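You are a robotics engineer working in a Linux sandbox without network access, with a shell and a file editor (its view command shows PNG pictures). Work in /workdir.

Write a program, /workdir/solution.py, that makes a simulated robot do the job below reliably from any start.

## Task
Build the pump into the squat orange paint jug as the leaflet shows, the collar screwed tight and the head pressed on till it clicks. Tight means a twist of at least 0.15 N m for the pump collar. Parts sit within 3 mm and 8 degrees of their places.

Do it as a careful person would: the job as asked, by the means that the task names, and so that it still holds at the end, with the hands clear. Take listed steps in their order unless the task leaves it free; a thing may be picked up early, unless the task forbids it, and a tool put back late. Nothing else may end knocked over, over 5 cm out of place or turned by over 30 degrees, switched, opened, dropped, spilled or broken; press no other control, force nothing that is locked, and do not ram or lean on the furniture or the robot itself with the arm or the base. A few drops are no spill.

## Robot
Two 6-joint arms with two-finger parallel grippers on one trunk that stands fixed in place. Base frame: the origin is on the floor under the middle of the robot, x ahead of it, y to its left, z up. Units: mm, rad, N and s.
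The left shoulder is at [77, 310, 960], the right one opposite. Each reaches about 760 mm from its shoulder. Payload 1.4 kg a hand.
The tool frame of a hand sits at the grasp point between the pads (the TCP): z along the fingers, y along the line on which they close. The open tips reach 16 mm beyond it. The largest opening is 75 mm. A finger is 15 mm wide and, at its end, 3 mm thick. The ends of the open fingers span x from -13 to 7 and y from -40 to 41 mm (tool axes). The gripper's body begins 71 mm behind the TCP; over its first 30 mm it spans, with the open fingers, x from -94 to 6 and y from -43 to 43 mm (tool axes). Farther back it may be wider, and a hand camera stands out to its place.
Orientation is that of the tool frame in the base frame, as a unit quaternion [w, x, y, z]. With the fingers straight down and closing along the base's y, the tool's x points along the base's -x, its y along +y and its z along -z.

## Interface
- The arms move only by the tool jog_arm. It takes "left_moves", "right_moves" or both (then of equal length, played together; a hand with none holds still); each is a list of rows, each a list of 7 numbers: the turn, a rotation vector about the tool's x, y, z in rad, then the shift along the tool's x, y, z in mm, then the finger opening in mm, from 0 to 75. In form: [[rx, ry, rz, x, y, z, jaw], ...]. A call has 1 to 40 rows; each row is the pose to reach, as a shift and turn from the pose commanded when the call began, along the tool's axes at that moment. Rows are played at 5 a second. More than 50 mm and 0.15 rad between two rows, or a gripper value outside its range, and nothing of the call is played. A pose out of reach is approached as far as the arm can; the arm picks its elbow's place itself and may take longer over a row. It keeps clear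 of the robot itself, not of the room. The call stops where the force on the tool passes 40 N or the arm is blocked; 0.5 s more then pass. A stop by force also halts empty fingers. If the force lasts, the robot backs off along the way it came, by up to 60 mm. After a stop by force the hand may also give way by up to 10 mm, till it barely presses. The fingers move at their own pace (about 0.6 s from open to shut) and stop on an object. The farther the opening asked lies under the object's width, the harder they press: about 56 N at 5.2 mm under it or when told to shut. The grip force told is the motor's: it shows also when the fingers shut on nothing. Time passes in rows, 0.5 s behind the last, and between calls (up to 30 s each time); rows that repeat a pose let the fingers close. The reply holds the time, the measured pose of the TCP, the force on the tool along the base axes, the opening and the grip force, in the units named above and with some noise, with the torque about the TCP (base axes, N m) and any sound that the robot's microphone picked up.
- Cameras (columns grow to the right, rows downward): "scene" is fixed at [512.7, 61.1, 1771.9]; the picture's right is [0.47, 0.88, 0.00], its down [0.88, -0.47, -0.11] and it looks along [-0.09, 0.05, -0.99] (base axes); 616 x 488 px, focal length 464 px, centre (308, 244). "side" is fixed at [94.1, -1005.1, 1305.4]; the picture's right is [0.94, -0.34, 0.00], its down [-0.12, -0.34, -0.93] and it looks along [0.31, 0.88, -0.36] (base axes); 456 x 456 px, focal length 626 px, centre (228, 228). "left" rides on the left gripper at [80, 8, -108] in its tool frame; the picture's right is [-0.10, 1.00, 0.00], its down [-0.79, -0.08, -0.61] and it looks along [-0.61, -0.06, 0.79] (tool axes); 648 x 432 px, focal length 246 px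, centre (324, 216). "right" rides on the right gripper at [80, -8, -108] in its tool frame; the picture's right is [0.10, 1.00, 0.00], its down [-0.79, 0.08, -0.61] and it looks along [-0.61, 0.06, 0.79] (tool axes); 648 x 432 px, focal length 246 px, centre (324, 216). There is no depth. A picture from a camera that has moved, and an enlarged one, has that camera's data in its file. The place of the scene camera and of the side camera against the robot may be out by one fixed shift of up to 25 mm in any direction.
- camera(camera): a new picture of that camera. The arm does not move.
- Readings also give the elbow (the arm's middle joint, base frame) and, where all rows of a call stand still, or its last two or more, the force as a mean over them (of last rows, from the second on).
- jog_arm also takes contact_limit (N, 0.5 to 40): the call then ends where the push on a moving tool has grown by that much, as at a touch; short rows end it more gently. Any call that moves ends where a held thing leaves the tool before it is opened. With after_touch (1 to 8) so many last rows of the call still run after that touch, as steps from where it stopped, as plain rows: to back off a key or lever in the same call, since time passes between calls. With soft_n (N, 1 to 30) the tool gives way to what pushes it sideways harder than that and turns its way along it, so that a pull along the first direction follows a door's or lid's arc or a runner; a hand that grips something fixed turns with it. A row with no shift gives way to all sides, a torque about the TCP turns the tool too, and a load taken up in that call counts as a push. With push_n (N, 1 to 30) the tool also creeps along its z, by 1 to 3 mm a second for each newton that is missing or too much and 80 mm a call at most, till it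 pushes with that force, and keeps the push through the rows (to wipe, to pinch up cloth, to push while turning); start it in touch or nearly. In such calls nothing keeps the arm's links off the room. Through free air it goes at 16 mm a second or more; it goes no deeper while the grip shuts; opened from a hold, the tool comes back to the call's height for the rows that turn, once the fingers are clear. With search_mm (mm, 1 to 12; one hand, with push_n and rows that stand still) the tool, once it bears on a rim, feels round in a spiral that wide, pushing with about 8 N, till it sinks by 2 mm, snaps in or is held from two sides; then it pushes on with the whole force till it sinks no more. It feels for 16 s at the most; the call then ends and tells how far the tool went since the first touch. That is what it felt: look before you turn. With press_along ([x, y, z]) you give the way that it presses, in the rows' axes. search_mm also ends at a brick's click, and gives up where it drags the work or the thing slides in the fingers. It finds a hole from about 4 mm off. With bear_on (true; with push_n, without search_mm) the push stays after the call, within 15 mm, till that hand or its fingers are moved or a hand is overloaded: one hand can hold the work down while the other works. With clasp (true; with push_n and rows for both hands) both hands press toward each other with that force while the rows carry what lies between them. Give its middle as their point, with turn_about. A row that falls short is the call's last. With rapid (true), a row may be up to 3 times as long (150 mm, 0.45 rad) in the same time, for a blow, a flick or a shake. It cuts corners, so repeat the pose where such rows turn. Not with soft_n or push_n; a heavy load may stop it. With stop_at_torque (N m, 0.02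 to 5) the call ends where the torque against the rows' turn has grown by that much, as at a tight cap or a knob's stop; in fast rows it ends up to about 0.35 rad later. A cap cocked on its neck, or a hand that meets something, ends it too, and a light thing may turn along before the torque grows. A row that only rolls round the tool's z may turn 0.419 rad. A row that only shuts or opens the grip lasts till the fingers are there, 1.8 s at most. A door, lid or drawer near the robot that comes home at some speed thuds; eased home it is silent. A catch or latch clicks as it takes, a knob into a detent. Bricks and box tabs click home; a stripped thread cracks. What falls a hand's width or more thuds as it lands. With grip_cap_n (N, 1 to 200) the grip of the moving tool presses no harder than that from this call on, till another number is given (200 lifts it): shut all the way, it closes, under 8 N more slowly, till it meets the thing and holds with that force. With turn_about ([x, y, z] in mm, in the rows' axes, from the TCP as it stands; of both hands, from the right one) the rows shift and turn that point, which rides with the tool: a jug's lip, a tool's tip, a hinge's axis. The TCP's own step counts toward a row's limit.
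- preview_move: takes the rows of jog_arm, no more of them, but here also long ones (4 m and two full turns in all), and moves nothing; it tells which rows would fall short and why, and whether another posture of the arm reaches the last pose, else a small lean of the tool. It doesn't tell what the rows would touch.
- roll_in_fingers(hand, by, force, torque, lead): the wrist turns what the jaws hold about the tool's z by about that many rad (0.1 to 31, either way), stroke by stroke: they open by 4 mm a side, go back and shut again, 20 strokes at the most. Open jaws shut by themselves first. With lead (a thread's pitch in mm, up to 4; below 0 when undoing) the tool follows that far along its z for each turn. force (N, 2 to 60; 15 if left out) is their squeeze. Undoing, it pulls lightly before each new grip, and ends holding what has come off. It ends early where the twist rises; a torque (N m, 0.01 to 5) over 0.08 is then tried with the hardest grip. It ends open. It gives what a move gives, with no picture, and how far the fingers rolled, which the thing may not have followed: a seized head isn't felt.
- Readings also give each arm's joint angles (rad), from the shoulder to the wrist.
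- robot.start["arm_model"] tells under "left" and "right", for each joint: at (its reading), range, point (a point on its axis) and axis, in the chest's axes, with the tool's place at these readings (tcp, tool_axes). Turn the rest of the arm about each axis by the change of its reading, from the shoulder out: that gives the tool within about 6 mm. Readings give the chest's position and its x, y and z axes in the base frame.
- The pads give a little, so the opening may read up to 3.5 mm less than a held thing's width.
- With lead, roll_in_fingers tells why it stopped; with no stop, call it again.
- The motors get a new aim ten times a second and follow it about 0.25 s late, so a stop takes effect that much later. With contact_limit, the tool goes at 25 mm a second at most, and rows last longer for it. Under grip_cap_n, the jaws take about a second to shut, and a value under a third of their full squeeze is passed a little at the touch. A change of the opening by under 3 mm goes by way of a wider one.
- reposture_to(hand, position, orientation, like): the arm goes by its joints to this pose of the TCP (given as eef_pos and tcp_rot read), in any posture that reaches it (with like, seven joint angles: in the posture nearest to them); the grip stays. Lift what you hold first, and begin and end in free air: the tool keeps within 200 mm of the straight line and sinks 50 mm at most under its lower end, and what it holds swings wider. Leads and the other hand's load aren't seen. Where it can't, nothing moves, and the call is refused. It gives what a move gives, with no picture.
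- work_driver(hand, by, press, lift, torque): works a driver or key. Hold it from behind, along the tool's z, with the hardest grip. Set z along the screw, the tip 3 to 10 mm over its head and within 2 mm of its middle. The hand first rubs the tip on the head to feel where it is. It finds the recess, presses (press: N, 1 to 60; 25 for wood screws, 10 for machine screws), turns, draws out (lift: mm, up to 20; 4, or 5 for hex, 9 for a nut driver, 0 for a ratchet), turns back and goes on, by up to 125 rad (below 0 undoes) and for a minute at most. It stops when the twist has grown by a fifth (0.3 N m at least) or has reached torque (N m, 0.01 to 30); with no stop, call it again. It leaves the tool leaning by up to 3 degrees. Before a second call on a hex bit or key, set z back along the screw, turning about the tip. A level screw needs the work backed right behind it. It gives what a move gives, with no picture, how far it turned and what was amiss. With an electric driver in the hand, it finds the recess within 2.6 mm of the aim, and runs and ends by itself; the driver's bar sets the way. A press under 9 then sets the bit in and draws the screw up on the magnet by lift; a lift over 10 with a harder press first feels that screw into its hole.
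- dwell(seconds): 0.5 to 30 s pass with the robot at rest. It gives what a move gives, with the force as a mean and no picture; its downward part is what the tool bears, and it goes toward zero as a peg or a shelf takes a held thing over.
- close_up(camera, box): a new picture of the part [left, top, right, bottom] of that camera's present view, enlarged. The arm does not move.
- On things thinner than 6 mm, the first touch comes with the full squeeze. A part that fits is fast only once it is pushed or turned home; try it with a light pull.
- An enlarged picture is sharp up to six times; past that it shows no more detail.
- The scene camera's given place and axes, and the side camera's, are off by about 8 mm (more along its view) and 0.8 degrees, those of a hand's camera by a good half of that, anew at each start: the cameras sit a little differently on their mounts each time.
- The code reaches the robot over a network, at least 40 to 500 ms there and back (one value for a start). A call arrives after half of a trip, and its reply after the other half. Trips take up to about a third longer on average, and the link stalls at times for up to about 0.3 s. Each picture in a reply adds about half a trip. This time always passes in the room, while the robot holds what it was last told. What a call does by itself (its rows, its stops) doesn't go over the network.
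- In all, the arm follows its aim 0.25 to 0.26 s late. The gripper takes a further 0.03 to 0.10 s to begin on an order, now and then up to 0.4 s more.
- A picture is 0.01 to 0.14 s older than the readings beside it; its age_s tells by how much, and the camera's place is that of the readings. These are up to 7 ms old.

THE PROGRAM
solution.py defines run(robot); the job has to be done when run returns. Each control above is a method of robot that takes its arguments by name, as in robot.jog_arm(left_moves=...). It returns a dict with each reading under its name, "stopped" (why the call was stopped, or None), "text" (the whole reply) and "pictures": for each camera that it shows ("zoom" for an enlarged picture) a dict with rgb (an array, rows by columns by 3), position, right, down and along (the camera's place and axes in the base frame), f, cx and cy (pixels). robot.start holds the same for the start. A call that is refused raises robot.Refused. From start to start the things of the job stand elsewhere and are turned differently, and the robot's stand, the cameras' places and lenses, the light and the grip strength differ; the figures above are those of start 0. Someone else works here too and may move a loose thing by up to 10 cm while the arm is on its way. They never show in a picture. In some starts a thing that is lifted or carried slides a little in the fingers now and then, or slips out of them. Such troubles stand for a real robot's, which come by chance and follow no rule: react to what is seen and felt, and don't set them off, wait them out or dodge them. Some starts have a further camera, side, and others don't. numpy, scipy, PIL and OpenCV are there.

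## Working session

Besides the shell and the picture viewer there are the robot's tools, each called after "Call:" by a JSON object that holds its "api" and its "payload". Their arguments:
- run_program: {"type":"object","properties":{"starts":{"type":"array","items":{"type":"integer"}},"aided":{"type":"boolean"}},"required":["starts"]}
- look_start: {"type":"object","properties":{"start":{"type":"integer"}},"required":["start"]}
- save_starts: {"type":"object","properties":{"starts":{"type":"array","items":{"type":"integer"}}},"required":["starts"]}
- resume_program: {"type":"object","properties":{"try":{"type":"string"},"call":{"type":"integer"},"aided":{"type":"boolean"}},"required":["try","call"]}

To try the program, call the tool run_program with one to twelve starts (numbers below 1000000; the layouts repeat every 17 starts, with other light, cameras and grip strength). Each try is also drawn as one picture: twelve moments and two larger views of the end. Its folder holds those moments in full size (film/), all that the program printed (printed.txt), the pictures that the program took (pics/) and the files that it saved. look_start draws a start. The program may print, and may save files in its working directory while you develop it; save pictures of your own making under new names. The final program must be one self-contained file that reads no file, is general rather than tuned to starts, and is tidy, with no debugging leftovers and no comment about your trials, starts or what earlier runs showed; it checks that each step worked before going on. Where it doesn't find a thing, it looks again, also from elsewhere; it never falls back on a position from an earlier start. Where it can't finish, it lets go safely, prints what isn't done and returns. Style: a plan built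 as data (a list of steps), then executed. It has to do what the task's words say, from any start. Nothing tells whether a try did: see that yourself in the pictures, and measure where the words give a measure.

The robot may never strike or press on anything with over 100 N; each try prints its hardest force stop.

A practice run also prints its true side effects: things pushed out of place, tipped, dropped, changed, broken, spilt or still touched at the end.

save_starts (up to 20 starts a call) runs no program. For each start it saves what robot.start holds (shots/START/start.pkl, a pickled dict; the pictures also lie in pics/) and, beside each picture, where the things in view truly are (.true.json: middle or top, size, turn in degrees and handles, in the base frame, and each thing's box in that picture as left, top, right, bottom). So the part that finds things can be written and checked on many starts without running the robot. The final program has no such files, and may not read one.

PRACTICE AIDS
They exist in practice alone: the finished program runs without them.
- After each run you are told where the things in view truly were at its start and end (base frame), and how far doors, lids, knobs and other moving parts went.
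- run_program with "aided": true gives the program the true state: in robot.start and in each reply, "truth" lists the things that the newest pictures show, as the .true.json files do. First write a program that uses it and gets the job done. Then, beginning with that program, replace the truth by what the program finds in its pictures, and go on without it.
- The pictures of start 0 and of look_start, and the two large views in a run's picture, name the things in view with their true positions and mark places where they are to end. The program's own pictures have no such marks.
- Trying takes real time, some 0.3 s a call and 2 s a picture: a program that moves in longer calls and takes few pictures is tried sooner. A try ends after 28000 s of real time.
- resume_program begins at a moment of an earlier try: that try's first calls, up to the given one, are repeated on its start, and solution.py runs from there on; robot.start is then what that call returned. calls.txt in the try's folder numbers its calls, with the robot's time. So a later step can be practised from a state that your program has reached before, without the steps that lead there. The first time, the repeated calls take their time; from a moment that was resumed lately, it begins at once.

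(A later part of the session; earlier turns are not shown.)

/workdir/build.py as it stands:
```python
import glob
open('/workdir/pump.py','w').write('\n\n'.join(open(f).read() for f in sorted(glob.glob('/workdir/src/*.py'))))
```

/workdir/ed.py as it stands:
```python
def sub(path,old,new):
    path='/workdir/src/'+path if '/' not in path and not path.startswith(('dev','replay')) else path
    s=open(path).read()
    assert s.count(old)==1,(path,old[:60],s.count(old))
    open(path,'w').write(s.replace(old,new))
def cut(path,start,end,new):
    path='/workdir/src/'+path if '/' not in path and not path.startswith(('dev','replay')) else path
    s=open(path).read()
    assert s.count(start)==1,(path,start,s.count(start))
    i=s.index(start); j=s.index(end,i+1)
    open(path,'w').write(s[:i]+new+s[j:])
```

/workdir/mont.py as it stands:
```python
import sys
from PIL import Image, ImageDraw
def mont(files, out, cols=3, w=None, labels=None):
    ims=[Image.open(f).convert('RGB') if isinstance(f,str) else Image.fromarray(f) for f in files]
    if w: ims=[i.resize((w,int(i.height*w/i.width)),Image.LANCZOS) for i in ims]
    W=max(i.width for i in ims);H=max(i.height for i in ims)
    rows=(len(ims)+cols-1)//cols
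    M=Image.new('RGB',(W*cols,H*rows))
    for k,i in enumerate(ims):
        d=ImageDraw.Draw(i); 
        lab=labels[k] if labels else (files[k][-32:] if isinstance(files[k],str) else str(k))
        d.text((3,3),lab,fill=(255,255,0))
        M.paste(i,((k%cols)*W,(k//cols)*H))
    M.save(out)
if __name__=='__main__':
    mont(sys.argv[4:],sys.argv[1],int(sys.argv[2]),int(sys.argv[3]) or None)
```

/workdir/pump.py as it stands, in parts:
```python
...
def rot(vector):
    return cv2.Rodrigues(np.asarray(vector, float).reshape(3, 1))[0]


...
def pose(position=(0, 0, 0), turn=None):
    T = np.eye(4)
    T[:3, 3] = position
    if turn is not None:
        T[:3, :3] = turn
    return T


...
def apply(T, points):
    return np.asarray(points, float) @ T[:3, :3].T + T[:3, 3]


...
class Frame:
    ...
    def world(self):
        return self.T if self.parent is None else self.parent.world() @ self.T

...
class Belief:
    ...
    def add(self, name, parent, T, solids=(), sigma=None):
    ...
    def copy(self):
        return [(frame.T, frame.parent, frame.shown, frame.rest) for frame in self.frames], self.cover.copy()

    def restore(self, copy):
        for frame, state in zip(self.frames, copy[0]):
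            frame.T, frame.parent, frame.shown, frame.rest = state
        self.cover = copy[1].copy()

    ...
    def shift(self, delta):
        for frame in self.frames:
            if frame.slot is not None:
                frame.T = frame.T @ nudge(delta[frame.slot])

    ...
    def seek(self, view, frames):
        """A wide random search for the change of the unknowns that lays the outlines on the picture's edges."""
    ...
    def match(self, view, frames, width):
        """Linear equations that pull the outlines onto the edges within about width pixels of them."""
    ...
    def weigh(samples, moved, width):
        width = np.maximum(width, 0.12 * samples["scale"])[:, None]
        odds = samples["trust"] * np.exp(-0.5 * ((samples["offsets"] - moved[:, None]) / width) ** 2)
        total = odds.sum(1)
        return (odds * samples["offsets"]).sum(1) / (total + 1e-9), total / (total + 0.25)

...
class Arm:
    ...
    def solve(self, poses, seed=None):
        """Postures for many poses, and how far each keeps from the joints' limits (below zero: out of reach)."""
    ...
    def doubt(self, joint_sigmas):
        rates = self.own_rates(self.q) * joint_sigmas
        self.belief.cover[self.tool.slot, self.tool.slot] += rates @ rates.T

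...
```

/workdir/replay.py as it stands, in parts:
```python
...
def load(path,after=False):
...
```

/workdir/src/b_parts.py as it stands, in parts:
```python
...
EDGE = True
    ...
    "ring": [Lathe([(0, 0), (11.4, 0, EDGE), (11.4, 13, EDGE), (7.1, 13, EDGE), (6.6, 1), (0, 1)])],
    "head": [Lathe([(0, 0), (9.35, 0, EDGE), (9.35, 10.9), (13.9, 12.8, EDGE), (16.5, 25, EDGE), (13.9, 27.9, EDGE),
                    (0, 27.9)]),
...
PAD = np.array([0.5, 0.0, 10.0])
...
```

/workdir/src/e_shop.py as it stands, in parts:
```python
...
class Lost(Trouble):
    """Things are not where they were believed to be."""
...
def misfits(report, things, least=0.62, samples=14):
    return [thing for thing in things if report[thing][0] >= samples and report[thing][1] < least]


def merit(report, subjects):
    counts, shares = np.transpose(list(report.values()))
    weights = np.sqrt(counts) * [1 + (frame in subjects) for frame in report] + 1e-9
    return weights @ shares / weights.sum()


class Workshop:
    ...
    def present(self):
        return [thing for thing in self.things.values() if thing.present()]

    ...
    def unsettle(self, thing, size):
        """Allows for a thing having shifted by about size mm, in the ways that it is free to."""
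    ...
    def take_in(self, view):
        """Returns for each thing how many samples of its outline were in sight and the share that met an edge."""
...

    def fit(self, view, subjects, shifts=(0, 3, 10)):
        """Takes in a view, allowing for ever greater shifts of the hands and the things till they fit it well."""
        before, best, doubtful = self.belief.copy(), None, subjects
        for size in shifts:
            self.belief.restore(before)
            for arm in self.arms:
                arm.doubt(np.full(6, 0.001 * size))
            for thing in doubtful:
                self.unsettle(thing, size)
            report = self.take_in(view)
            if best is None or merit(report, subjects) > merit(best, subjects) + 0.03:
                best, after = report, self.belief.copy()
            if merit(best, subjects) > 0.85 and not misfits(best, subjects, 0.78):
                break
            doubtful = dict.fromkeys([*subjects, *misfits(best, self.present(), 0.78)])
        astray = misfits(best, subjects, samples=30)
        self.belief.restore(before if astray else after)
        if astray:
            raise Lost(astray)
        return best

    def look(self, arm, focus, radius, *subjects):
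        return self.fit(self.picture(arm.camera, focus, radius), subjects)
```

```bash
cd /workdir && grep -n -B12 -A8 "TROUBLE call 41" runs/037_start4012/dev.log | cut -c1-210; echo; grep -n -B14 -A14 "TROUBLE call 361" runs/037_start4012/dev.log | cut -c1-210
```

```text
42-LINED barrel 0 pics 2 off [-0.6 -1.7  3.8] tilt 0.4
43-  #29 DIP barrel 138.2 -10.8 -> 127.8 moved [ -1.6  -0.1 -10.4] dq [ 1.6 16.6 -0.3 -0.4 -0.3 -0.9] F [-1.7  0.8  0. ]
44-  #30 drive l 10 asked [ -0.3   3.3 -41.6] err [ 0.2  0.  -0.5] F [-0.3 -1.1  0.9] w 25.9 q3 1.3
45-  #30 settle l True calls 1 from [-1.3 -2.3 41.4] left [-0.1  0.3 -0.5] tol 2.8 2.0
46-p017 #31 right f1473 0.8s dtool [0.1 0.2 0.2] held [ 0.   0.   0.2 -0.  -0.4  0. ] jug:478/0.97 barrel:234/0.95 rightF:30/0.98
47-p018 #32 left f747 0.7s dtool [-1.9 -2.1  1.3] held [ 0.4  0.   0.4  0.  -0.3 -0.1] jug:229/0.96 barrel:291/0.92
48-LINED barrel 52 pics 2 off [-0.1 -2.3  3.4] tilt 0.3
49-  #33 DIP barrel 85.8 -10.4 -> 77.0 moved [-2.3  0.3 -8.8] dq [ 0.8 14.2 -2.   2.9 -1.5  1.4] F [-0.3  0.2  0.9]
50-  #38 settle l True calls 5 from [-2.  -2.1  1.6] left [-0.2 -0.8  1.5] tol 0.7 2.0
51-p019 #39 right f1473 0.7s dtool [0.1 0.2 0.1] held [ 0.   0.   0.4 -0.   0.1  0.1] jug:432/0.97 barrel:229/0.94 rightF:29/0.99
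52-p020 #40 left f768 0.5s dtool [ 1.1  0.6 -0.2] held [ 0.1 -0.  -0.9  0.  -0.2 -0.1] jug:362/0.94 barrel:276/0.92
53-  #41 EVENT jog_arm ['stopped in row 4 (left hand): the held thing left the tool; the commanded pose is now the measured one']
54:TROUBLE call 41 pic 21 Lost('it has lost the barrel')
55-  #42 jaws l 14.0 -> 14.0 F [-0.1  0.6 -0.2] grip 0.0
56-p021 #43 left f489 0.7s dtool [-0.1 -0.   0.1] jug:111/0.93 barrel:385/0.95 leftF:50/0.99 leftF:45/0.99
57-p022 #44 right f1128 0.8s dtool [-0.4  0.2  0.1] jug:200/0.97 barrel:338/0.97 rightF:66/0.94
58-p023 #45 left f503 0.7s dtool [-0.2  0.3  0.2] jug:113/0.93 barrel:428/0.96 leftF:41/0.99 leftF:37/0.99
59-STATE barrel world [610.5 -71.8 751.8] in jug [-0.4 -0.4 12.2] tilt 0.1 yaw -109 truth None None None None jug None None
60-SAVED 1 at call 45
61-DONE 1 call 45 t 79.6 real 162
62-===== 2 put the ball into the barrel

380-  #338 drive l 25 asked [ 236.  -329.3   38.4] err [ 0.1 -1.2 -0.3] F [-3.4  1.7 -2.6] w 74.7 q3 1.0
381-p127 #339 left f245 0.5s dtool [0.8 1.6 0.9] held [ 0.5 -0.  -0.9  0.7  0.1  0.5] jug:42/1.00 piston:24/0.94 collar:68/0.91 ring:26/0.91 head:60/0.96 block:59/0.96 leftF:74/0.98 leftF:70/0.97 rightF:17/0.97
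382-p128 #340 left f1243 0.5s dtool [-0.1 -1.3  0.3] held [-0.  -0.1 -0.1  0.3 -0.   0.3] piston:92/0.98 ring:26/0.99 head:301/0.85 leftF:75/0.90 rightF:87/0.73 rightF:46/0.97
383-  #341 drive r 6 asked [ -0.1  -0.  -15.3] err [-0.1 -0.1  2.2] F [1.5 0.3 1. ] w 30.9 q3 1.2
384-  #347 settle r True calls 7 from [ 0.2 -0.4 15.3] left [-0.2  0.3  1. ] tol 0.6 2.0
385-p129 #348 left f1473 0.8s dtool [-0.1 -0.2 -0.2] held [ 0.4 -0.   0.   0.9  0.8  0.6] piston:102/0.99 collar:43/0.98 ring:141/0.97 head:353/0.86 rightF:79/0.93
386-p130 #349 right f947 0.6s dtool [ 0.6 -0.6 -0.6] held [-0.1  0.3 -0.6  0.1 -0.8  0. ] piston:153/0.96 ring:66/0.94 head:564/0.82 rightF:49/0.93 rightF:31/0.94
387-  #356 settle r True calls 7 from [-0.7  1.9  1.1] left [ 0.4 -0.1  1.2] tol 0.6 2.0
388-p131 #357 left f1473 0.8s dtool [-0.1  0.1 -0.2] held [-1.   0.   0.1  0.2  0.1  0.2] piston:116/0.98 collar:41/0.99 ring:141/0.97 head:350/0.88 rightF:76/0.94
389-p132 #358 right f941 0.6s dtool [-0.6  0.2  1.2] held [ 0.3  0.1  0.9  0.1 -0.3 -0.1] piston:146/0.98 ring:47/0.95 head:571/0.85 rightF:56/0.94 rightF:38/0.90
390-LINED head 0 pics 4 off [ 0.7 -0.2  5.8] tilt 0.9
391-  #359 DIP head 201.1 -9.8 -> 194.8 moved [ 1.4  0.6 -6.3] dq [-0.6 12.4  1.7 -9.8 -1.4  0.7] F [-2.6 -1.3 -0.2]
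392-  #360 bear r 21 push 9 asked [  0.    0.  -11.5] err [ 4.4  1.3 12. ] F [0.9 1.  4. ] T10 [-0.6  1.2  0.4] w 30.9
393-p133 #361 left f1384 0.6s dtool [-0.1 -0.1 -0. ] held [-0.2 -0.   0.1  0.1  0.6  0.2] piston:68/0.77 collar:39/0.44 ring:127/0.97 head:329/0.88 leftF:46/0.88 rightF:95/0.97
394:TROUBLE call 361 pic 134 Trouble('the head has not found the stem')
395-  #362 bear r 6 push 0 asked [ 0.  0. 20.] err [ 1.6 -0.2  0.8] F [-0.8  0.1 -1.5] T10 [ 0.3 -0.8 -0.1] w 30.9
396-  #363 drive l 25 asked [-234.5  333.6  -39. ] err [-0.3 -0.7 -1. ] F [0.8 0.  0.8] w 74.7 q3 2.1
397-  #364 drive r 5 asked [-7.8  0.8  0.5] err [ 2.1 -1.2 -0.1] F [0.6 0.1 0.2] w 30.9 q3 1.1
398-p134 #365 right f245 0.6s dtool [ 1.6 -0.6  0.5] held [ 1.2 -0.3 -1.4 -1.   0.6 -0.5] piston:43/0.98 collar:82/0.94 ring:49/0.95 head:173/0.91 rightF:65/0.99 rightF:58/0.97
399-  #366 drive l 25 asked [ 235.7 -328.7   39.1] err [ 1.1  0.7 -1.4] F [-2.8  1.4 -1.2] w 74.7 q3 1.0
400-p135 #367 left f245 0.8s dtool [1.2 3.4 0.9] held [-0.4  0.   0.6 -0.3  0.  -0.1] jug:42/1.00 piston:24/0.91 collar:68/0.92 ring:24/0.86 head:58/0.96 block:59/0.97 leftF:74/0.98 leftF:70/0.94 rightF:17/0.92
401-p136 #368 left f1263 0.5s dtool [-0.4 -1.3  0.5] held [ 0.1 -0.  -0.1  0.2  0.1  0.2] piston:91/0.96 ring:22/0.85 head:297/0.89 leftF:68/0.91 rightF:86/1.03 rightF:47/0.96
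402-  #369 drive r 6 asked [ -3.8   0.7 -17.5] err [ 1.5 -1.3  2.7] F [2.  0.9 0. ] w 30.9 q3 1.2
403-  #372 settle r True calls 4 from [ 3.6 -0.5 17.4] left [-0.5 -0.4 -1.2] tol 0.6 2.0
404-p137 #373 left f1473 0.8s dtool [-0.2  0.1 -0.4] held [-0.  -0.  -0.1  0.4  0.2  0.3] piston:81/0.90 collar:40/0.44 ring:138/0.95 head:335/0.87 rightF:91/1.03 rightF:36/0.96
405-p138 #374 right f953 0.7s dtool [ 0.2 -0.7 -0.3] held [-0.1  0.2  0.1  0.1 -0.7 -0.1] piston:110/0.97 ring:51/0.96 head:581/0.85 rightF:67/0.91 rightF:47/0.96
406-  #376 settle r True calls 2 from [-1.  -1.  -2.2] left [ 0.2 -0.4 -0.5] tol 0.6 2.0
407-p139 #377 left f1473 0.8s dtool [ 0.1  0.2 -0.1] held [0.1 0.  0.  0.2 0.6 0.1] piston:100/0.96 collar:39/0.60 ring:139/0.95 head:338/0.88 rightF:86/1.03 rightF:33/0.97
408-p140 #378 right f939 0.9s dtool [-0.3  0.4  0.2] held [-0.1  0.1 -0.   0.1 -0.6 -0.1] piston:151/0.98 ring:51/0.94 head:573/0.84 rightF:56/0.95 rightF:39/0.98
```

```bash
cd /workdir && sed -n '/===== 9/,/===== 10/p' runs/037_start4013/dev.log | cut -c1-220; grep -n -B5 -A12 "TROUBLE call 137" runs/037_start4013/dev.log | cut -c1-170;  grep -n -B3 -A8 "TROUBLE call 181" runs/037_start4014/dev.log | cut -c1-170
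```

```text
===== 9 press the head on till it clicks
GRIP head right lean 60 yaw 59
  #300 drive r 20 asked [   5.9 -129.3 -104.6] err [2.9 0.1 2.6] F [0.5 0.8 1.8] w 62.9 q3 1.4
p118 #301 right f245 0.4s dtool [0.3 0.3 1.5] jug:90/0.93 collar:40/0.85 head:197/0.87 board:208/0.92 block:75/0.90 rightF:73/0.91 rightF:75/0.94
  #302 drive r 9 asked [ -3.7   0.1 -34.2] err [-0.1  1.1  0.7] F [ 0.2 -0.3  0.8] w 48.4 q3 1.5
  #302 settle r True calls 1 from [ 3.8 -0.1 34.2] left [-0.1  1.1  0.7] tol 2.0 2.5
p119 #303 right f641 0.5s dtool [-0.1 -0.9  0. ] jug:153/0.90 collar:13/0.89 head:442/0.77 block:133/0.86 rightF:97/0.88 rightF:113/0.83
p120 #303 right f641 0.4s dtool [-0.2  0.3  0.2] jug:154/0.90 collar:13/0.93 head:475/0.85 block:134/0.87 rightF:97/0.88 rightF:113/0.83
  #304 drive r 6 asked [  0.6   0.5 -15.2] err [0.1 1.  0.4] F [-3.1  1.5  0.4] w 46.8 q3 1.4
  #304 settle r True calls 1 from [-0.3 -0.8 15. ] left [0.1 0.9 0.4] tol 1.5 2.5
p121 #305 right f833 0.5s dtool [ 0.   0.7 -0.3] jug:65/0.91 head:514/0.67 block:103/0.85 rightF:142/0.97 rightF:114/0.93
p122 #305 right f833 0.5s dtool [-0.6 -0.7 -0.8] jug:66/0.90 head:510/0.73 block:103/0.83 rightF:142/0.97 rightF:114/0.92
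p123 #305 right f833 0.5s dtool [-0.4  0.1 -0.5] jug:62/0.91 collar:6/0.97 head:507/0.74 block:102/0.87 rightF:142/0.97 rightF:115/0.92
  #306 drive r 4 asked [ 0.  -3.4 -5.3] err [1.4 0.1 0.3] F [-3.7  1.2  0.9] w 46.8 q3 1.3
  #308 settle r True calls 3 from [0.8 3.1 5.5] left [-0.1 -0.5  0.8] tol 1.0 1.0
  #309 jaws r 0 -> 30.5 F [ 2.7 -0.5  0.9] grip 57.8
  #310 drive r 10 asked [-0.  0. 40.] err [-1.  -0.3 -3.5] F [ 0.5  1.  -2.2] w 30.5 q3 1.3
p124 #311 right f731 0.8s dtool [0.4 0.8 0.1] held [-0.6 -0.2  0.3  0.7 -0.  -0.3] jug:132/0.90 collar:78/0.88 head:447/0.71 rightF:109/0.91 rightF:101/0.93
p125 #311 right f731 0.4s dtool [0.4 0.9 0.1] held [-0.5 -0.  -0.1  1.3 -0.6 -0.3] jug:133/0.91 collar:78/0.89 head:449/0.72 rightF:108/0.92 rightF:101/0.93
p126 #311 right f731 0.5s dtool [0.3 0.9 0.4] held [-0.4 -0.  -0.3  2.9 -1.   0.5] jug:132/0.91 collar:78/0.89 head:449/0.73 rightF:107/0.92 rightF:101/0.93
  #312 drive l 24 asked [-214.9  313.4  -16.9] err [-0.1 -0.   1.6] F [1.3 0.6 1. ] w 74.7 q3 2.1
  #313 drive r 28 asked [ -9.8 134.1 157.5] err [-1.9 -0.3 -2.1] F [-3.  -2.1 -0.9] w 30.5 q3 1.2
p127 #314 right f245 0.5s dtool [-0.7  1.3 -2. ] held [ 0.6  0.1  2.8 -1.  -0.1  0.6] piston:44/0.92 collar:102/0.95 ring:52/0.89 head:155/0.57 rightF:70/0.98 rightF:62/0.98
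p128 #314 right f245 0.3s dtool [-0.4  1.1 -2. ] held [ 0.3  0.2  3.5 -1.7 -0.1 -0.1] piston:44/0.91 collar:102/0.95 ring:52/0.89 head:152/0.57 rightF:70/0.98 rightF:62/0.98
p129 #314 right f245 0.4s dtool [ 0.5  0.3 -2. ] held [ 0.3  1.1  2.9 -1.6 -2.8 -2.9] piston:44/0.95 collar:102/0.94 ring:52/0.89 head:153/0.56 rightF:69/0.99 rightF:62/0.98
TROUBLE call 314 pic 130 Lost('it has lost the head')
  #315 drive r 3 asked [1.9 0.3 2.1] err [ 1.1 -0.4 -1.1] F [0.8 0.9 0.6] w 30.5 q3 1.2
p130 #316 right f245 0.6s dtool [-0.9  1.6 -2.1] held [ 1.2  0.4  2.6 -1.8 -1.5 -0.8] piston:45/0.92 collar:95/0.95 ring:54/0.84 head:156/0.60 rightF:70/0.96 rightF:62/0.98
p131 #316 right f245 0.4s dtool [-0.6  1.3 -2.1] held [ 0.1  0.2  4.  -2.6 -1.7 -1.8] piston:45/0.93 collar:95/0.94 ring:54/0.86 head:150/0.62 rightF:70/0.96 rightF:62/0.98
p132 #316 right f245 0.4s dtool [ 0.2  0.3 -2.1] held [-1.1  0.4  6.1 -4.6 -1.7 -3.3] piston:44/0.93 collar:95/0.93 ring:54/0.85 head:147/0.62 rightF:70/0.96 rightF:62/0.98
TROUBLE call 316 pic 133 Lost('it has lost the head')
  #317 drive r 3 asked [-1.1  0.4  1.1] err [ 0.2  0.7 -0. ] F [-0.5 -0.5 -0.8] w 30.5 q3 1.2
p133 #318 right f245 0.4s dtool [ 0.2  0.3 -2.4] held [ 0.6  0.   3.3 -1.  -2.1 -0.9] piston:45/0.92 collar:92/0.94 ring:54/0.89 head:152/0.60 rightF:70/0.98 rightF:62/0.98
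p134 #318 right f245 0.4s dtool [ 0.  -0.  -2.4] held [ 0.2  0.1  4.1 -2.5 -1.7 -1.5] piston:45/0.92 collar:92/0.94 ring:54/0.89 head:150/0.63 rightF:70/0.98 rightF:63/0.98
p135 #318 right f245 0.5s dtool [ 0.4 -0.5 -2.5] held [ -1.5   0.    4.9   1.4 -10.4   5. ] piston:45/0.93 collar:92/0.94 ring:54/0.89 head:166/0.88 rightF:71/0.98 rightF:66/0.99
  #319 drive l 21 asked [ 209.6 -260.5   36. ] err [-1.7  0.8 -0.7] F [-2.9  1.2 -0.9] w 74.7 q3 1.0
p136 #320 left f245 0.4s dtool [ 0.9 -1.5  1.7] held [ 1.4  0.1 -2.2  1.2  0.2  0.9] jug:50/0.97 piston:22/0.93 collar:54/0.95 ring:22/0.87 head:52/0.95 board:68/0.95 block:30/0.98 leftF:70/0.98 leftF:67/0.93 rightF:14/0
p137 #321 left f1473 0.7s dtool [ 0.2 -0.7  0.3] held [ 0.1 -0.1 -0.2  0.3 -0.1  0.3] piston:94/0.97 ring:52/0.98 head:309/0.84 leftF:107/0.94 rightF:88/0.95 rightF:64/0.91
  #322 drive r 6 asked [ -0.1  -2.9 -13.3] err [-0.9 -1.  -0.3] F [-4.6 -2.6 -1.3] w 30.5 q3 0.9
  #325 settle r True calls 4 from [ 5.8  3.5 15.6] left [ 0.5 -0.3  1.2] tol 0.6 2.0
p138 #326 left f1473 0.6s dtool [ 0.   0.4 -0.1] held [ 0.7 -0.  -0.5  1.2  0.8  0.9] piston:94/0.99 collar:134/0.97 ring:116/0.98 head:310/0.90 leftF:86/0.93 rightF:87/0.92
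p139 #327 right f947 0.5s dtool [ 1.1 -2.3 -1.6] held [-0.2  0.2 -0.4  0.4 -0.2  0.1] piston:153/0.96 ring:94/0.83 head:513/0.66 rightF:35/0.86 rightF:29/0.95
p140 #327 right f947 0.4s dtool [ 0.8 -0.8 -2.3] held [-0.5  0.5 -0.3 -0.8 -1.9 -2.1] piston:155/0.97 ring:96/0.96 head:499/0.81 rightF:34/0.88 rightF:29/0.95
  #330 settle r True calls 3 from [2.2 0.2 1.3] left [ 0.  -0.1  0.3] tol 0.6 2.0
p141 #331 left f1473 0.6s dtool [ 0.1 -0.4 -1. ] held [ 0.2 -0.  -0.7  0.6  1.8  0.8] piston:83/0.99 collar:145/0.97 ring:116/0.98 head:303/0.90 leftF:82/0.93 rightF:87/0.92
p142 #332 right f953 0.5s dtool [-1.3 -0.2 -0.2] held [ 0.2  0.  -0.1  0.1 -1.1 -0. ] piston:138/0.94 ring:77/0.90 head:607/0.75 rightF:46/0.90 rightF:43/0.92
p143 #332 right f953 0.5s dtool [ 0.  -0.1 -0.6] held [-0.3  0.1  0.8 -0.7 -1.9 -0.8] piston:139/0.95 ring:77/0.96 head:591/0.84 rightF:47/0.88 rightF:45/0.93
LINED head 0 pics 6 off [ 0.3 -0.1  3.6] tilt 1.4
  #333 DIP head 198.5 -7.6 -> 192.3 moved [ 1.  -0.2 -6.1] dq [-1.6 12.5 -2.3 -2.9 -1.5  0.5] F [-2.4 -0.5 -0.6]
  #334 bear r 21 push 9 asked [ 0.  0. -9.] err [2.1 0.5 2.6] F [1.2 1.2 1.6] T10 [0.1 0.3 0.1] w 30.5
p144 #335 left f1473 0.6s dtool [1.  0.2 0.2] held [ 0.1 -0.  -0.9  0.7  2.2  0.9] piston:40/0.99 collar:178/0.94 ring:115/0.95 head:295/0.91 leftF:85/0.93 rightF:85/0.92
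  #336 EVENT jog_arm ['heard: snap']
  #336 bear r 21 push 14 asked [ 0.   0.  -5.1] err [ 0.3 -0.1  0.3] F [0.9 1.8 2.2] T10 [ 0.   0.6 -0.1] w 30.5
  #337 jaws r 46.6 -> 46.8 F [3.  1.3 1.2] grip 0.0
  #338 drive r 9 asked [-0.  -0.  34.9] err [-0.8 -0.8 -1.3] F [-5.1 -2.5 -1.6] w 46.8 q3 0.8
p145 #339 left f1473 0.7s dtool [ 0.  -0.  -0.2] piston:31/0.98 collar:150/0.97 ring:115/0.98 head:412/0.92 leftF:85/0.93
p146 #340 right f631 0.6s dtool [-1.7 -1.9  0. ] piston:34/0.98 collar:87/0.93 ring:124/0.93 head:440/0.85 rightF:34/0.99 rightF:47/0.97
STATE head world [614.6 -30.2 922.5] in jug [  0.1  -0.1 183. ] tilt 1.1 yaw -51 truth None None None None jug None None
SAVED 9 at call 340
DONE 9 call 340 t 712.8 real 1598
===== 10 turn the spout over the label
171-  #135 drive l 33 asked [-307.2  430.9   10.3] err [ 0.8 -0.7  1. ] F [ 1.2 -0.3  1.2] w 25.9 q3 2.1
172-  #136 drive r 17 asked [ -39.4  -37.6 -147.2] err [ 0.9  3.1 -0.3] F [ 2.6  0.5 -0.9] w 74.8 q3 2.1
173-p057 #137 right f245 0.5s dtool [ 0.1 -0.2  0.3] jug:84/0.89 collar:173/0.36 ring:81/0.89 head:104/0.90 board:39/0.91 block:70/0.96 rightF:73/0.99 rightF:76/0.98
174-p058 #137 right f245 0.4s dtool [-0.  -0.1  0.1] jug:84/0.90 collar:171/0.37 ring:81/0.88 head:104/0.89 board:39/0.91 block:69/0.96 rightF:73/0.99 rightF:76/0.98
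175-p059 #137 right f245 0.3s dtool [-0.2 -0.2  0.2] jug:84/0.89 collar:172/0.38 ring:81/0.89 head:104/0.88 board:39/0.91 block:70/0.96 rightF:73/0.99 rightF:76/0.98
176:TROUBLE call 137 pic 60 Lost('it has lost the collar')
177-p060 #138 scene f644 0.2s dtool jug:45/0.99 barrel:52/0.96 piston:32/0.95 head:56/0.93 board:207/0.96 block:56/0.95
178-p061 #139 scene f3835 0.3s dtool collar:368/0.23
179-p062 #140 scene f3835 0.5s dtool collar:262/0.14 block:102/0.91
180-p063 #141 scene f3854 0.4s dtool collar:452/0.20
181-SPOT collar scene False [ 532.6 -177.6  739.7] yaw -0 None
182-p064 #142 left f245 0.4s dtool [3.8 1.2 3.7] jug:44/0.98 barrel:35/0.90 piston:7/0.96 collar:46/0.64 ring:33/0.84 head:35/0.89 board:161/0.97 block:23/0.91 leftF:69/0
183-SPOT collar left False [ 539.1 -178.5  739.4] yaw -0 None
184-p065 #143 right f245 0.5s dtool [-0.9  0.2  0.3] jug:89/0.90 collar:166/0.39 ring:81/0.88 head:104/0.88 board:39/0.91 block:69/0.95 rightF:73/0.99 rightF:76/0.99
185-p066 #144 right f537 0.4s dtool [-0.2  0.1 -0.5] collar:361/0.91 ring:168/0.84 head:163/0.88 block:139/0.94 rightF:15/0.99
186-SPOT collar right True [ 550.5 -252.9  739.3] yaw -0 None
187-GRIP collar right lean 50 yaw 10
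188-  #145 drive r 7 asked [ 18.  -80.5   0.3] err [ 0.6  0.4 -0.7] F [-2.4  0.5  0.9] w 74.8 q3 2.1
210-p072 #181 right f245 0.6s dtool [ 1.4  0.8 -1.8] jug:90/0.91 barrel:15/0.84 piston:7/0.92 collar:151/0.36 head:109/0.93 board:232/0.91 block:104/0.94 rightF:60/1.00 r
211-p073 #181 right f245 0.3s dtool [ 2.4  1.  -1.6] jug:88/0.91 barrel:15/0.84 piston:7/0.92 collar:152/0.36 head:109/0.92 board:232/0.92 block:104/0.94 rightF:60/1.00 r
212-p074 #181 right f245 0.4s dtool [ 2.5  0.9 -1.6] jug:93/0.92 barrel:15/0.84 piston:7/0.92 collar:164/0.29 head:109/0.92 board:232/0.91 block:104/0.94 rightF:60/1.00 r
213:TROUBLE call 181 pic 75 Lost('it has lost the collar')
214-p075 #182 scene f665 0.2s dtool jug:47/1.00 barrel:52/0.93 piston:34/0.95 ring:35/0.93 head:61/0.94 board:201/0.92 block:65/0.98
215-p076 #183 scene f3982 0.4s dtool collar:143/0.53 head:35/0.91 block:113/0.97
216-p077 #184 scene f3982 0.5s dtool collar:299/0.92 head:184/0.92 block:87/0.99
217-SPOT collar scene True [ 527.6 -138.7  740.2] yaw 0 None
218-GRIP collar right lean 50 yaw -0
219-  #185 drive r 11 asked [ 67.  -64.3  -0.1] err [-0.7  1.2  1.6] F [-2.7 -1.6  0.6] w 75.0 q3 2.0
220-p078 #186 right f245 0.5s dtool [ 1.9  3.9 -0.2] jug:109/0.93 barrel:9/0.86 collar:159/0.93 head:181/0.93 block:129/0.92 rightF:60/1.00 rightF:64/0.99
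221-  #187 drive r 8 asked [ -1.6  -5.4 -31.2] err [-0.4 -0.9 -0.5] F [-0.4  0.6  1.3] w 62.8 q3 2.1
```

```bash
cd /workdir && R=runs/037_start4013; python3 mont.py v/m.png 2 648 $R/p123.jpg $R/p126.jpg $R/p127.jpg $R/p135.jpg $R/p143.jpg $R/p062.jpg
```

```text
(no output)
```

View /workdir/v/m.png

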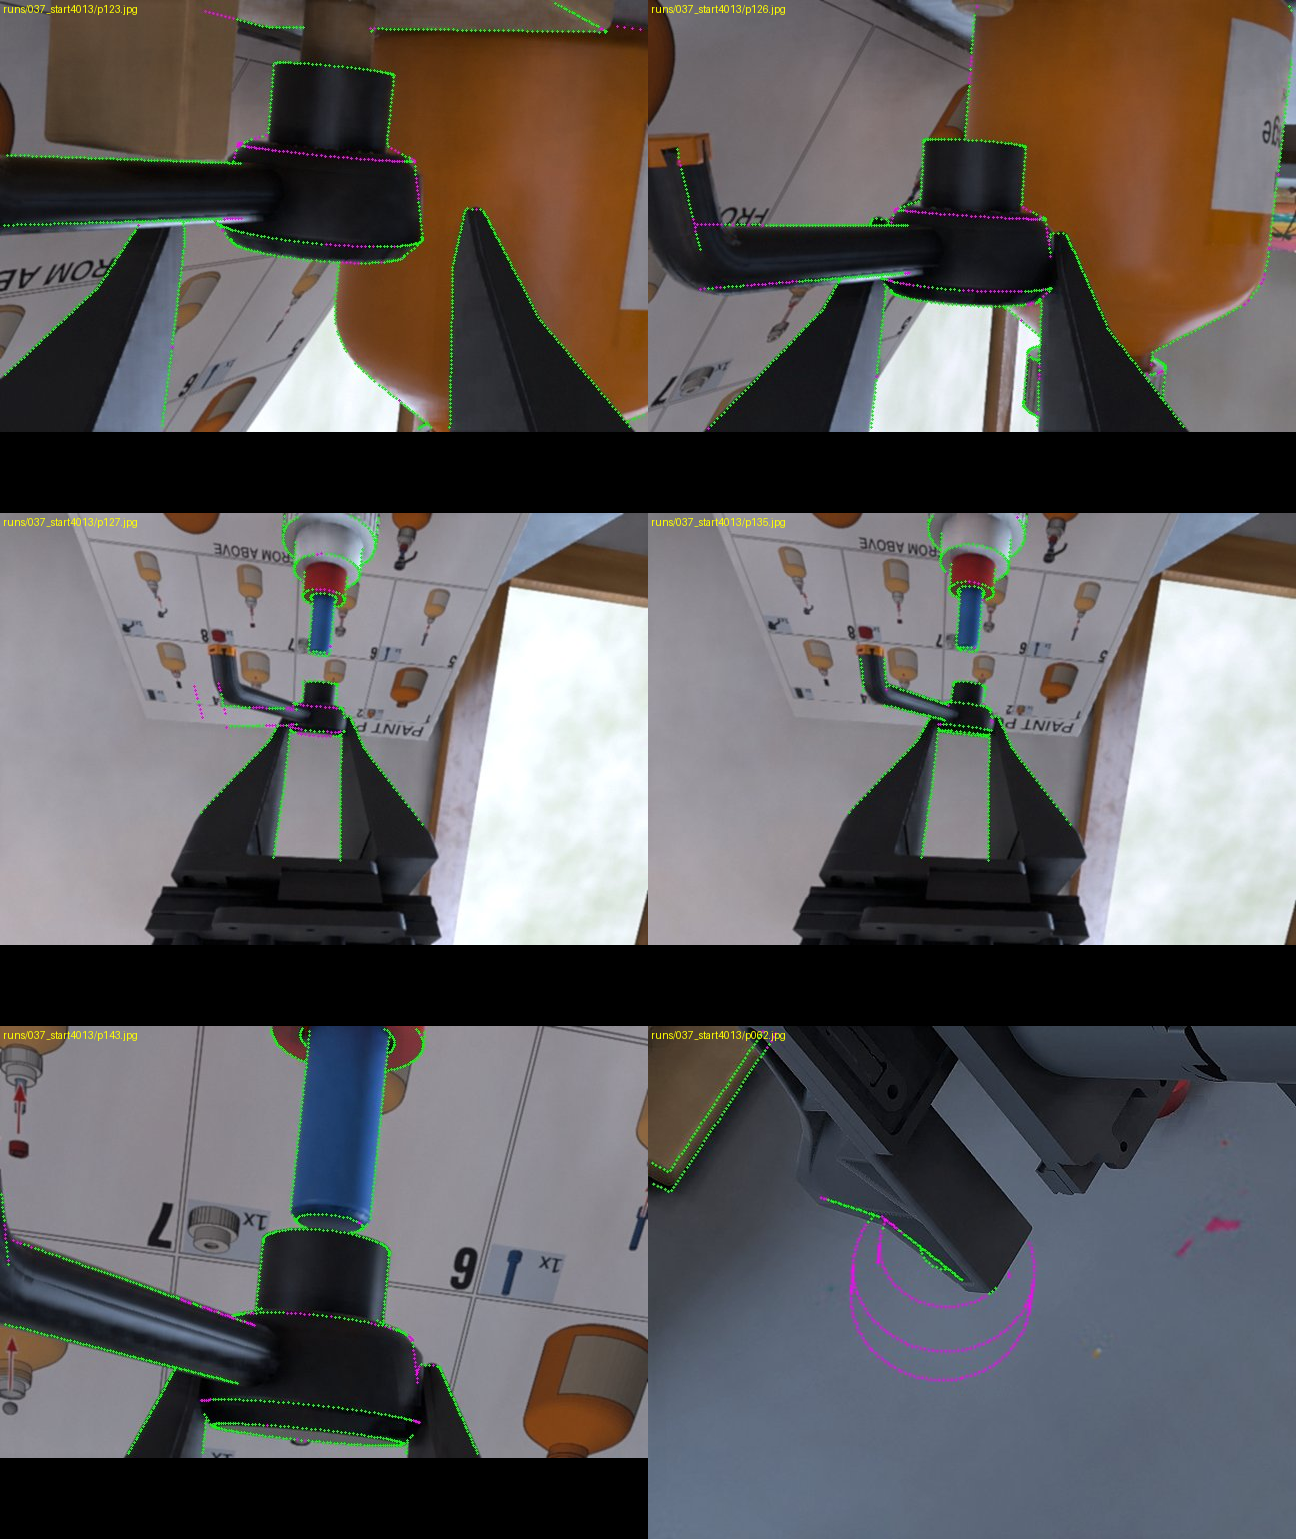

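```bash
cd /workdir && sed -n 60,301p src/a_geom.py
```

```text
def yaw_of(T):
    return np.arctan2(T[1, 0], T[0, 0])


def wrap(angle):
    return (angle + np.pi) % (2 * np.pi) - np.pi


def tilt_of(T):
    return np.arccos(np.clip(T[2, 2], -1, 1))


def strides(poses):
    """The distances and the angles between one pose and the next."""
    turns = Rotation.from_matrix(poses[:-1, :3, :3].swapaxes(1, 2) @ poses[1:, :3, :3]).magnitude()
    return np.linalg.norm(np.diff(poses[:, :3, 3], axis=0), axis=1), turns


def swing(a, b):
    """The shortest turn that takes direction a to direction b."""
    axis = np.cross(a, b) + [1e-11, 0, 0]
    return rot(unit(axis) * np.arctan2(np.linalg.norm(axis), np.dot(a, b)))


# ---------------------------------------------------------------- shapes

class Lathe:
    """A solid of revolution about z. The profile runs counter-clockwise in (r, z); a third entry marks a crease."""

    def __init__(self, profile, at=None, drawn=True):
        self.T = np.eye(4) if at is None else at
        self.rz = np.array([p[:2] for p in profile], float)
        self.creases = [i for i, p in enumerate(profile) if len(p) > 2]
        self.drawn = drawn
        step = unit(np.diff(self.rz, axis=0))
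        self.normals = np.c_[step[:, 1], -step[:, 0]]
        low, high = self.rz[:, 1].min(), self.rz[:, 1].max()
        self.centre = apply(self.T, (0, 0, (low + high) / 2))
        self.reach = np.hypot(self.rz[:, 0].max(), (high - low) / 2)

    def outline(self, eye, spacing):
        """Points on the creases and limbs as seen from eye, with their tangents and outward normals."""
        e = apply(inv(self.T), eye)
        found = []
        for i in self.creases:
            r, z = self.rz[i]
            n = unit(self.normals[max(i - 1, 0)] + self.normals[min(i, len(self.normals) - 1)])
            a = np.linspace(0, 2 * np.pi, int(np.clip(2 * np.pi * r / spacing, 12, 160)), endpoint=False)
            out = np.c_[np.cos(a), np.sin(a), 0 * a]
            found.append((r * out + z * UP, np.cross(UP, out), n[0] * out + n[1] * UP))
        away, bearing = np.hypot(e[0], e[1]), np.arctan2(e[1], e[0])
        for (p, q), n in zip(zip(self.rz, self.rz[1:]), self.normals):
            if n[0] < 0.05:
                continue
            cosine = (p[0] + (p[1] - e[2]) * n[1] / n[0]) / max(away, 1e-6)
            count = int(np.linalg.norm(q - p) / spacing + 0.6)
            if abs(cosine) > 0.98 or count < 1:
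                continue
            rz = p + (q - p) * ((np.arange(count) + 0.5) / count)[:, None]
            for a in bearing + np.arccos(cosine) * np.array([1, -1]):
                out = np.array([np.cos(a), np.sin(a), 0])
                ones = np.ones((count, 1))
                found.append((rz[:, :1] * out + rz[:, 1:] * UP, ones * (n[0] * UP - n[1] * out),
                              ones * (n[0] * out + n[1] * UP)))
        if not found:
            return np.zeros((3, 0, 3))
        points, tangents, normals = (np.concatenate(x) for x in zip(*found))
        return apply(self.T, points), tangents @ self.T[:3, :3].T, normals @ self.T[:3, :3].T

    def hides(self, eye, points):
        """Whether the solid lies between the eye and each point."""
        back = inv(self.T)
        e = apply(back, eye)
        d = apply(back, points) - e
        (r0, z0), (r1, z1) = self.rz[:-1].T, self.rz[1:].T
        z1 = np.where(np.abs(z1 - z0) < 1e-3, z0 + 1e-3, z1)
        slope = (r1 - r0) / (z1 - z0)
        u, v = r0 + slope * (e[2] - z0), slope * d[:, 2:]
        a = (d[:, :2] ** 2).sum(1)[:, None] - v * v
        b = (d[:, :2] @ e[:2])[:, None] - u * v
        c = e[:2] @ e[:2] - u * u
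        disc = b * b - a * c
        root, a = np.sqrt(np.maximum(disc, 0)), np.where(np.abs(a) < 1e-9, 1e-9, a)
        hit = np.zeros(len(d), bool)
        for t in ((-b - root) / a, (-b + root) / a):
            s = (e[2] + t * d[:, 2:] - z0) / (z1 - z0)
            hit |= ((disc > 0) & (t > 0) & (t < 1) & (s >= 0) & (s <= 1)).any(1)
        return hit

    def skin(self):
        rz = np.concatenate([np.linspace(p, q, int(np.linalg.norm(q - p) / 15) + 1, endpoint=False)
                             for p, q in zip(self.rz, self.rz[1:])])
        a = np.arange(8) * np.pi / 4
        return apply(self.T, np.concatenate([np.c_[r * np.cos(a), r * np.sin(a), 0 * a + z] for r, z in rz if r > 1]))

    def gap(self, points):
        """Distance of each point from the solid with its holes filled."""
        local = apply(inv(self.T), points)
        rz = np.stack([np.hypot(local[..., 0], local[..., 1]), local[..., 2]], -1)
        low, high = np.minimum(self.rz[:-1], self.rz[1:]), np.maximum(self.rz[:-1], self.rz[1:])
        gaps = np.full(rz.shape[:-1], np.inf)
        for (_, z0), (r, z1) in zip(low, high):
            out, over = rz[..., 0] - r, np.maximum(z0 - rz[..., 1], rz[..., 1] - z1)
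            gaps = np.minimum(gaps, np.hypot(out.clip(0), over.clip(0)) + np.maximum(out, over).clip(None, 0))
        return gaps


class Coil(Lathe):
    """A spring about z whose wire ends toward -y and has the listed heights at the listed turns. From afar, a cylinder."""

    def __init__(self, radius, wire, turns, heights):
        outer, top = radius + wire, heights[-1] + wire
        super().__init__([(0, 0), (outer - 0.2, 0, True), (outer - 0.2, top - 0.6, True), (0, top - 0.6)])
        self.radius, self.wire, self.turns, self.heights = radius, wire, turns, heights
        self.core = rod(UP * 2 * wire, UP * (top - 2 * wire), radius - wire)

    def wire_at(self, turns):
        out = np.c_[np.sin(2 * np.pi * turns), -np.cos(2 * np.pi * turns), 0 * turns]
        return self.radius * out + np.interp(turns, self.turns, self.heights)[:, None] * UP, out

    def outline(self, eye, spacing):
        """The two end turns, a few points on the turns between them, and the tips of the turns at the limbs."""
        if spacing > 2 * self.wire:
            return super().outline(eye, spacing)
        step, count, found = spacing / (2 * np.pi * self.radius), self.turns[-1], []
        end, body = np.arange(0, 1, step), np.arange(1, count - 1, 8 * step)
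        for turns, side in ((np.r_[end, body], -1), (np.r_[body, count - 1 + end], 1)):
            wire = self.wire_at(turns)[0]
            tangents = unit(self.wire_at(turns + 1e-3)[0] - wire)
            normals = unit(np.cross(tangents, eye - wire))
            normals *= side * np.sign(normals[:, 2:])
            found.append((wire + self.wire * normals, tangents, normals))
        aside = np.arccos(min(self.radius / np.hypot(eye[0], eye[1]), 1))
        limbs = (np.arctan2(eye[0], -eye[1]) + np.array([aside, -aside])) / (2 * np.pi) % 1
        wire, out = self.wire_at((limbs[:, None] + np.arange(count)).ravel())
        found += [(wire + self.wire * (0.85 * out + rise * UP), 0 * out + UP, out) for rise in (-0.36, -0.12, 0.12, 0.36)]
        return tuple(np.concatenate(x) for x in zip(*found))

    def hides(self, eye, points):
        return self.core.hides(eye, points)


class Hull:
    """A convex solid, of which the listed straight edges are looked for."""

    def __init__(self, corners, edges=()):
        corners = np.array(corners, float)
        self.planes = np.unique(ConvexHull(corners).equations.round(6), axis=0)
        self.edges = np.array(edges, float).reshape(-1, 2, 3)
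        self.drawn = len(edges) > 0
        self.centre = corners.mean(0)
        self.reach = np.linalg.norm(corners - self.centre, axis=1).max()

    def outline(self, eye, spacing):
        found = []
        for p, q in self.edges:
            count = int(np.clip(np.linalg.norm(q - p) / spacing, 1, 80))
            gaps = self.planes @ np.r_[(p + q) / 2, 1]
            normal = unit(self.planes[gaps > gaps.max() - 0.3, :3].sum(0))
            ones = np.ones((count, 1))
            found.append((p + (q - p) * ((np.arange(count) + 0.5) / count)[:, None], ones * unit(q - p), ones * normal))
        return tuple(np.concatenate(x) for x in zip(*found))

    def hides(self, eye, points):
        start = self.planes @ np.r_[eye, 1]
        rate = (points - eye) @ self.planes[:, :3].T
        rate = np.where(np.abs(rate) < 1e-9, 1e-9, rate)
        t = -start / rate
        enter = np.where(rate < 0, t, 0).max(1)
        leave = np.where(rate > 0, t, 1).min(1)
        return enter < leave

    def gap(self, points):
        return (points @ self.planes[:, :3].T + self.planes[:, 3]).max(-1)


def box(xs, ys, zs, rims=()):
    """A box; its rim is looked for at each of the heights in rims."""
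    round_it = [(xs[0], ys[0]), (xs[1], ys[0]), (xs[1], ys[1]), (xs[0], ys[1])]
    edges = [((*round_it[i - 1], z), (*round_it[i], z)) for z in rims for i in range(4)]
    return Hull([(*xy, z) for xy in round_it for z in zs], edges)


def rod(start, end, radius, drawn=True):
    way = np.subtract(end, start)
    length = np.linalg.norm(way)
    return Lathe([(0, 0), (radius, 0), (radius, length), (0, length)], pose(start, swing(UP, unit(way))), drawn)


class Ball:
    def __init__(self, centre, radius):
        self.centre, self.reach, self.drawn = np.array(centre, float), radius, True

    def outline(self, eye, spacing):
        to_eye = eye - self.centre
        rise = self.reach / np.linalg.norm(to_eye)
        a = np.linspace(0, 2 * np.pi, int(np.clip(2 * np.pi * self.reach / spacing, 12, 160)), endpoint=False)
        axes = swing(UP, unit(to_eye))
        normals = np.c_[np.c_[np.cos(a), np.sin(a)] * np.sqrt(1 - rise ** 2), 0 * a + rise] @ axes.T
        return self.centre + self.reach * normals, unit(np.cross(axes[:, 2], normals)), normals

    def hides(self, eye, points):
        return passes_within(eye, points, self.centre, self.reach)

    def skin(self):
        return self.centre + self.reach * np.r_[np.eye(3), -np.eye(3)]

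    def gap(self, points):
        return np.linalg.norm(points - self.centre, axis=-1) - self.reach


class Label:
    """A rectangle wrapped on an upright cylinder, with its middle toward -y."""

    def __init__(self, radius, half_angle, low, high):
        self.radius, self.half_angle, self.low, self.high = radius, half_angle, low, high
        self.centre, self.reach, self.drawn = UP * (low + high) / 2, radius + high - low, True

    def outline(self, eye, spacing):
        arc = np.linspace(-1, 1, int(np.clip(self.radius * self.half_angle / spacing, 6, 60))) * self.half_angle
        side = np.linspace(self.low + 2, self.high - 2, int(np.clip((self.high - self.low) / spacing, 4, 40)))
        a = np.r_[arc, arc, 0 * side + arc[0], 0 * side + arc[-1]]
        z = np.r_[0 * arc + self.low, 0 * arc + self.high, side, side]
        out = np.c_[np.sin(a), -np.cos(a), 0 * a]
        points = self.radius * out + z[:, None] * UP
        tangents = np.where((np.arange(len(a)) < 2 * len(arc))[:, None], np.cross(UP, out), UP)
        facing = (unit(eye - points) * out).sum(1) > 0.25
        return points[facing], tangents[facing], out[facing]

    def hides(self, eye, points):
        return np.zeros(len(points), bool)

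    def gap(self, points):
        return np.full(points.shape[:-1], np.inf)


def passes_within(eye, points, centre, radius):
    d = points - eye
    t = np.clip(d @ (centre - eye) / (d * d).sum(1), 0, 1)
    return np.linalg.norm(eye + t[:, None] * d - centre, axis=1) < radius
```

```bash
cd /workdir && cat > t31.py <<'E'
from replay import *
import re,collections
rows=[]; Z=collections.defaultdict(list)
for r in sorted(glob.glob('runs/037_start40*')):
    L={}
    for l in open(r+'/dev.log'):
        m=re.match(r'(p\d+) #(\d+) .* head:(\d+)/([\d.]+)',l)
        if m and int(m[3])>100: L[m[2]]=(m[1],float(m[4]))
    for p,sh in list(L.values())[::2]:
        J,v,d=load('%s/%s.pkl'%(r,p),True); h=J.things['head']; s=J.belief.match(v,[h],1.0)
        _,met=J.belief.weigh(s,np.zeros(len(s['owner'])),1.0); P=apply(inv(h.world()),s['points']); rr=np.hypot(P[:,0],P[:,1])
        cls=np.where(rr>17,'spout',np.array(['z%.1f'%z if min(abs(z-k) for k in(0,12.8,25,27.9))<.01 else 'limb' for z in P[:,2]]))
        for c in set(cls): Z[c].append((met[cls==c].mean()/.8,(cls==c).mean()))
        rows.append((met.mean()/.8,met[cls!='z12.8'].mean()/.8,met[(cls!='z12.8')&(cls!='z25.0')].mean()/.8))
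np.set_printoptions(precision=2)
for c,v in Z.items(): v=np.array(v); print(c,len(v),np.percentile(v[:,0],[5,25,50,75]),v[:,1].mean().round(2))
print(np.percentile(rows,[0,5,25,50],axis=0))
E
python3 t31.py
```

```text
z27.9 187 [0.75 0.9  0.94 0.97] 0.23
z25.0 199 [0.65 0.81 0.89 0.93] 0.17
spout 192 [0.67 0.86 0.92 0.97] 0.3
z12.8 192 [0.42 0.74 0.82 0.89] 0.12
limb 198 [0.71 0.81 0.86 0.94] 0.15
z-0.0 74 [0.85 0.94 0.98 0.99] 0.02
z0.0 181 [0.83 0.96 0.98 0.99] 0.08
[[0.62 0.62 0.65]
 [0.72 0.75 0.77]
 [0.85 0.86 0.88]
 [0.9  0.91 0.92]]
```

```bash
cd /workdir && cat > t32.py <<'E'
# recovery of a tipped held part by fit(), on first looks after the carry
from replay import *
import re,collections,sys
R=np.random.default_rng(int(sys.argv[1])); res=collections.defaultdict(list); t0=time.time()
for r in sorted(glob.glob('runs/037_start40*'))[int(sys.argv[1])%2::2]:
    L=open(r+'/dev.log').read().splitlines(); done=set(); step=''
    for l in L:
        if l.startswith('====='): step=l
        m=re.match(r'(p\d+) #(\d+) \w+ f24\d .* held ',l)
        if not m or step in done: continue
        done.add(step)
        J,v,d=load('%s/%s.pkl'%(r,m[1]),True); arm=next(a for a in J.arms if a.held); good=arm.held.T.copy()
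        J,v,d=load('%s/%s.pkl'%(r,m[1])); 
        for a in J.arms: a.q=a.solve(a.read.T)[0][0]
        th=arm.held; tip=R.choice([-1,1])*R.uniform(8,25)
        th.T=pose(PAD+R.normal(0,2.5,3)*[1,0,1],rot(np.radians([R.normal(0,1.5),tip,R.normal(0,1.5)])))@pose(-PAD)@good
        try:
            J.fit(v,[th,J.jug]); e=np.degrees(np.arccos(min(1,th.T[:3,2]@good[:3,2]))); ok='ok' if (e<5 or th.name=='ball') and np.linalg.norm(th.T[:3,3]-good[:3,3])<8 else 'off'
        except Lost: ok='lost'
        res[th.name].append(ok)
for k,v in res.items(): print(k,dict(collections.Counter(v)),end='; ')
print('%.0fs'%(time.time()-t0))
E
export OMP_NUM_THREADS=1; python3 t32.py 0 & python3 t32.py 1; wait
python3 - <<'E'
from ed import *
sub('b_parts.py',"(13.9, 12.8, EDGE)","(13.9, 12.8)")
cut('e_shop.py','    def fit(self, view','    def look(self','''    def fit(self, view, subjects, shifts=(0, 3, 10)):
        """Takes in a view, allowing for ever greater shifts of the hands and the things till they fit it well.

        A subject that still fits badly is then sought by itself, with all else staying as it was found.
        """
        before, best, doubtful = self.belief.copy(), None, subjects
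        for size in shifts:
            self.belief.restore(before)
            for arm in self.arms:
                arm.doubt(np.full(6, 0.001 * size))
            for thing in doubtful:
                self.unsettle(thing, size)
            report = self.take_in(view)
            if best is None or merit(report, subjects) > merit(best, subjects) + 0.03:
                best, after = report, self.belief.copy()
            if merit(best, subjects) > 0.85 and not misfits(best, subjects, 0.78):
                break
            doubtful = dict.fromkeys([*subjects, *misfits(best, self.present(), 0.78)])
        for thing in misfits(best, subjects, 0.78):
            self.belief.restore(after)
            self.unsettle(thing, shifts[-1])
            for _ in range(2):
                self.belief.shift(self.belief.seek(view, [thing]))
            report = self.take_in(view)
            if merit(report, subjects) > merit(best, subjects) + 0.03:
                best, after = report, self.belief.copy()
        astray = misfits(best, subjects, samples=30)
        self.belief.restore(before if astray else after)
        if astray:
            raise Lost(astray)
        return best

''')
E
python3 build.py;  python3 t32.py 0 & python3 t32.py 1; wait
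```

```text
barrel {'off': 2, 'ok': 4}; ball {'ok': 6}; spring {'off': 6}; piston {'off': 3, 'ok': 3}; collar {'ok': 5, 'off': 1}; ring {'off': 4, 'ok': 2}; head {'off': 2, 'ok': 4}; 28s
barrel {'ok': 4, 'off': 2}; ball {'ok': 5, 'off': 1}; spring {'off': 6}; piston {'ok': 4, 'off': 2}; collar {'off': 2, 'ok': 4}; ring {'off': 5, 'ok': 1}; head {'ok': 4, 'off': 2}; 29s
barrel {'off': 2, 'ok': 4}; ball {'ok': 6}; spring {'ok': 1, 'off': 5}; piston {'off': 4, 'ok': 2}; collar {'ok': 6}; ring {'off': 4, 'ok': 2}; head {'ok': 6}; 25s
barrel {'ok': 5, 'off': 1}; ball {'ok': 5, 'off': 1}; spring {'off': 6}; piston {'ok': 4, 'off': 2}; collar {'off': 1, 'ok': 5}; ring {'off': 6}; head {'ok': 5, 'off': 1}; 27s
```

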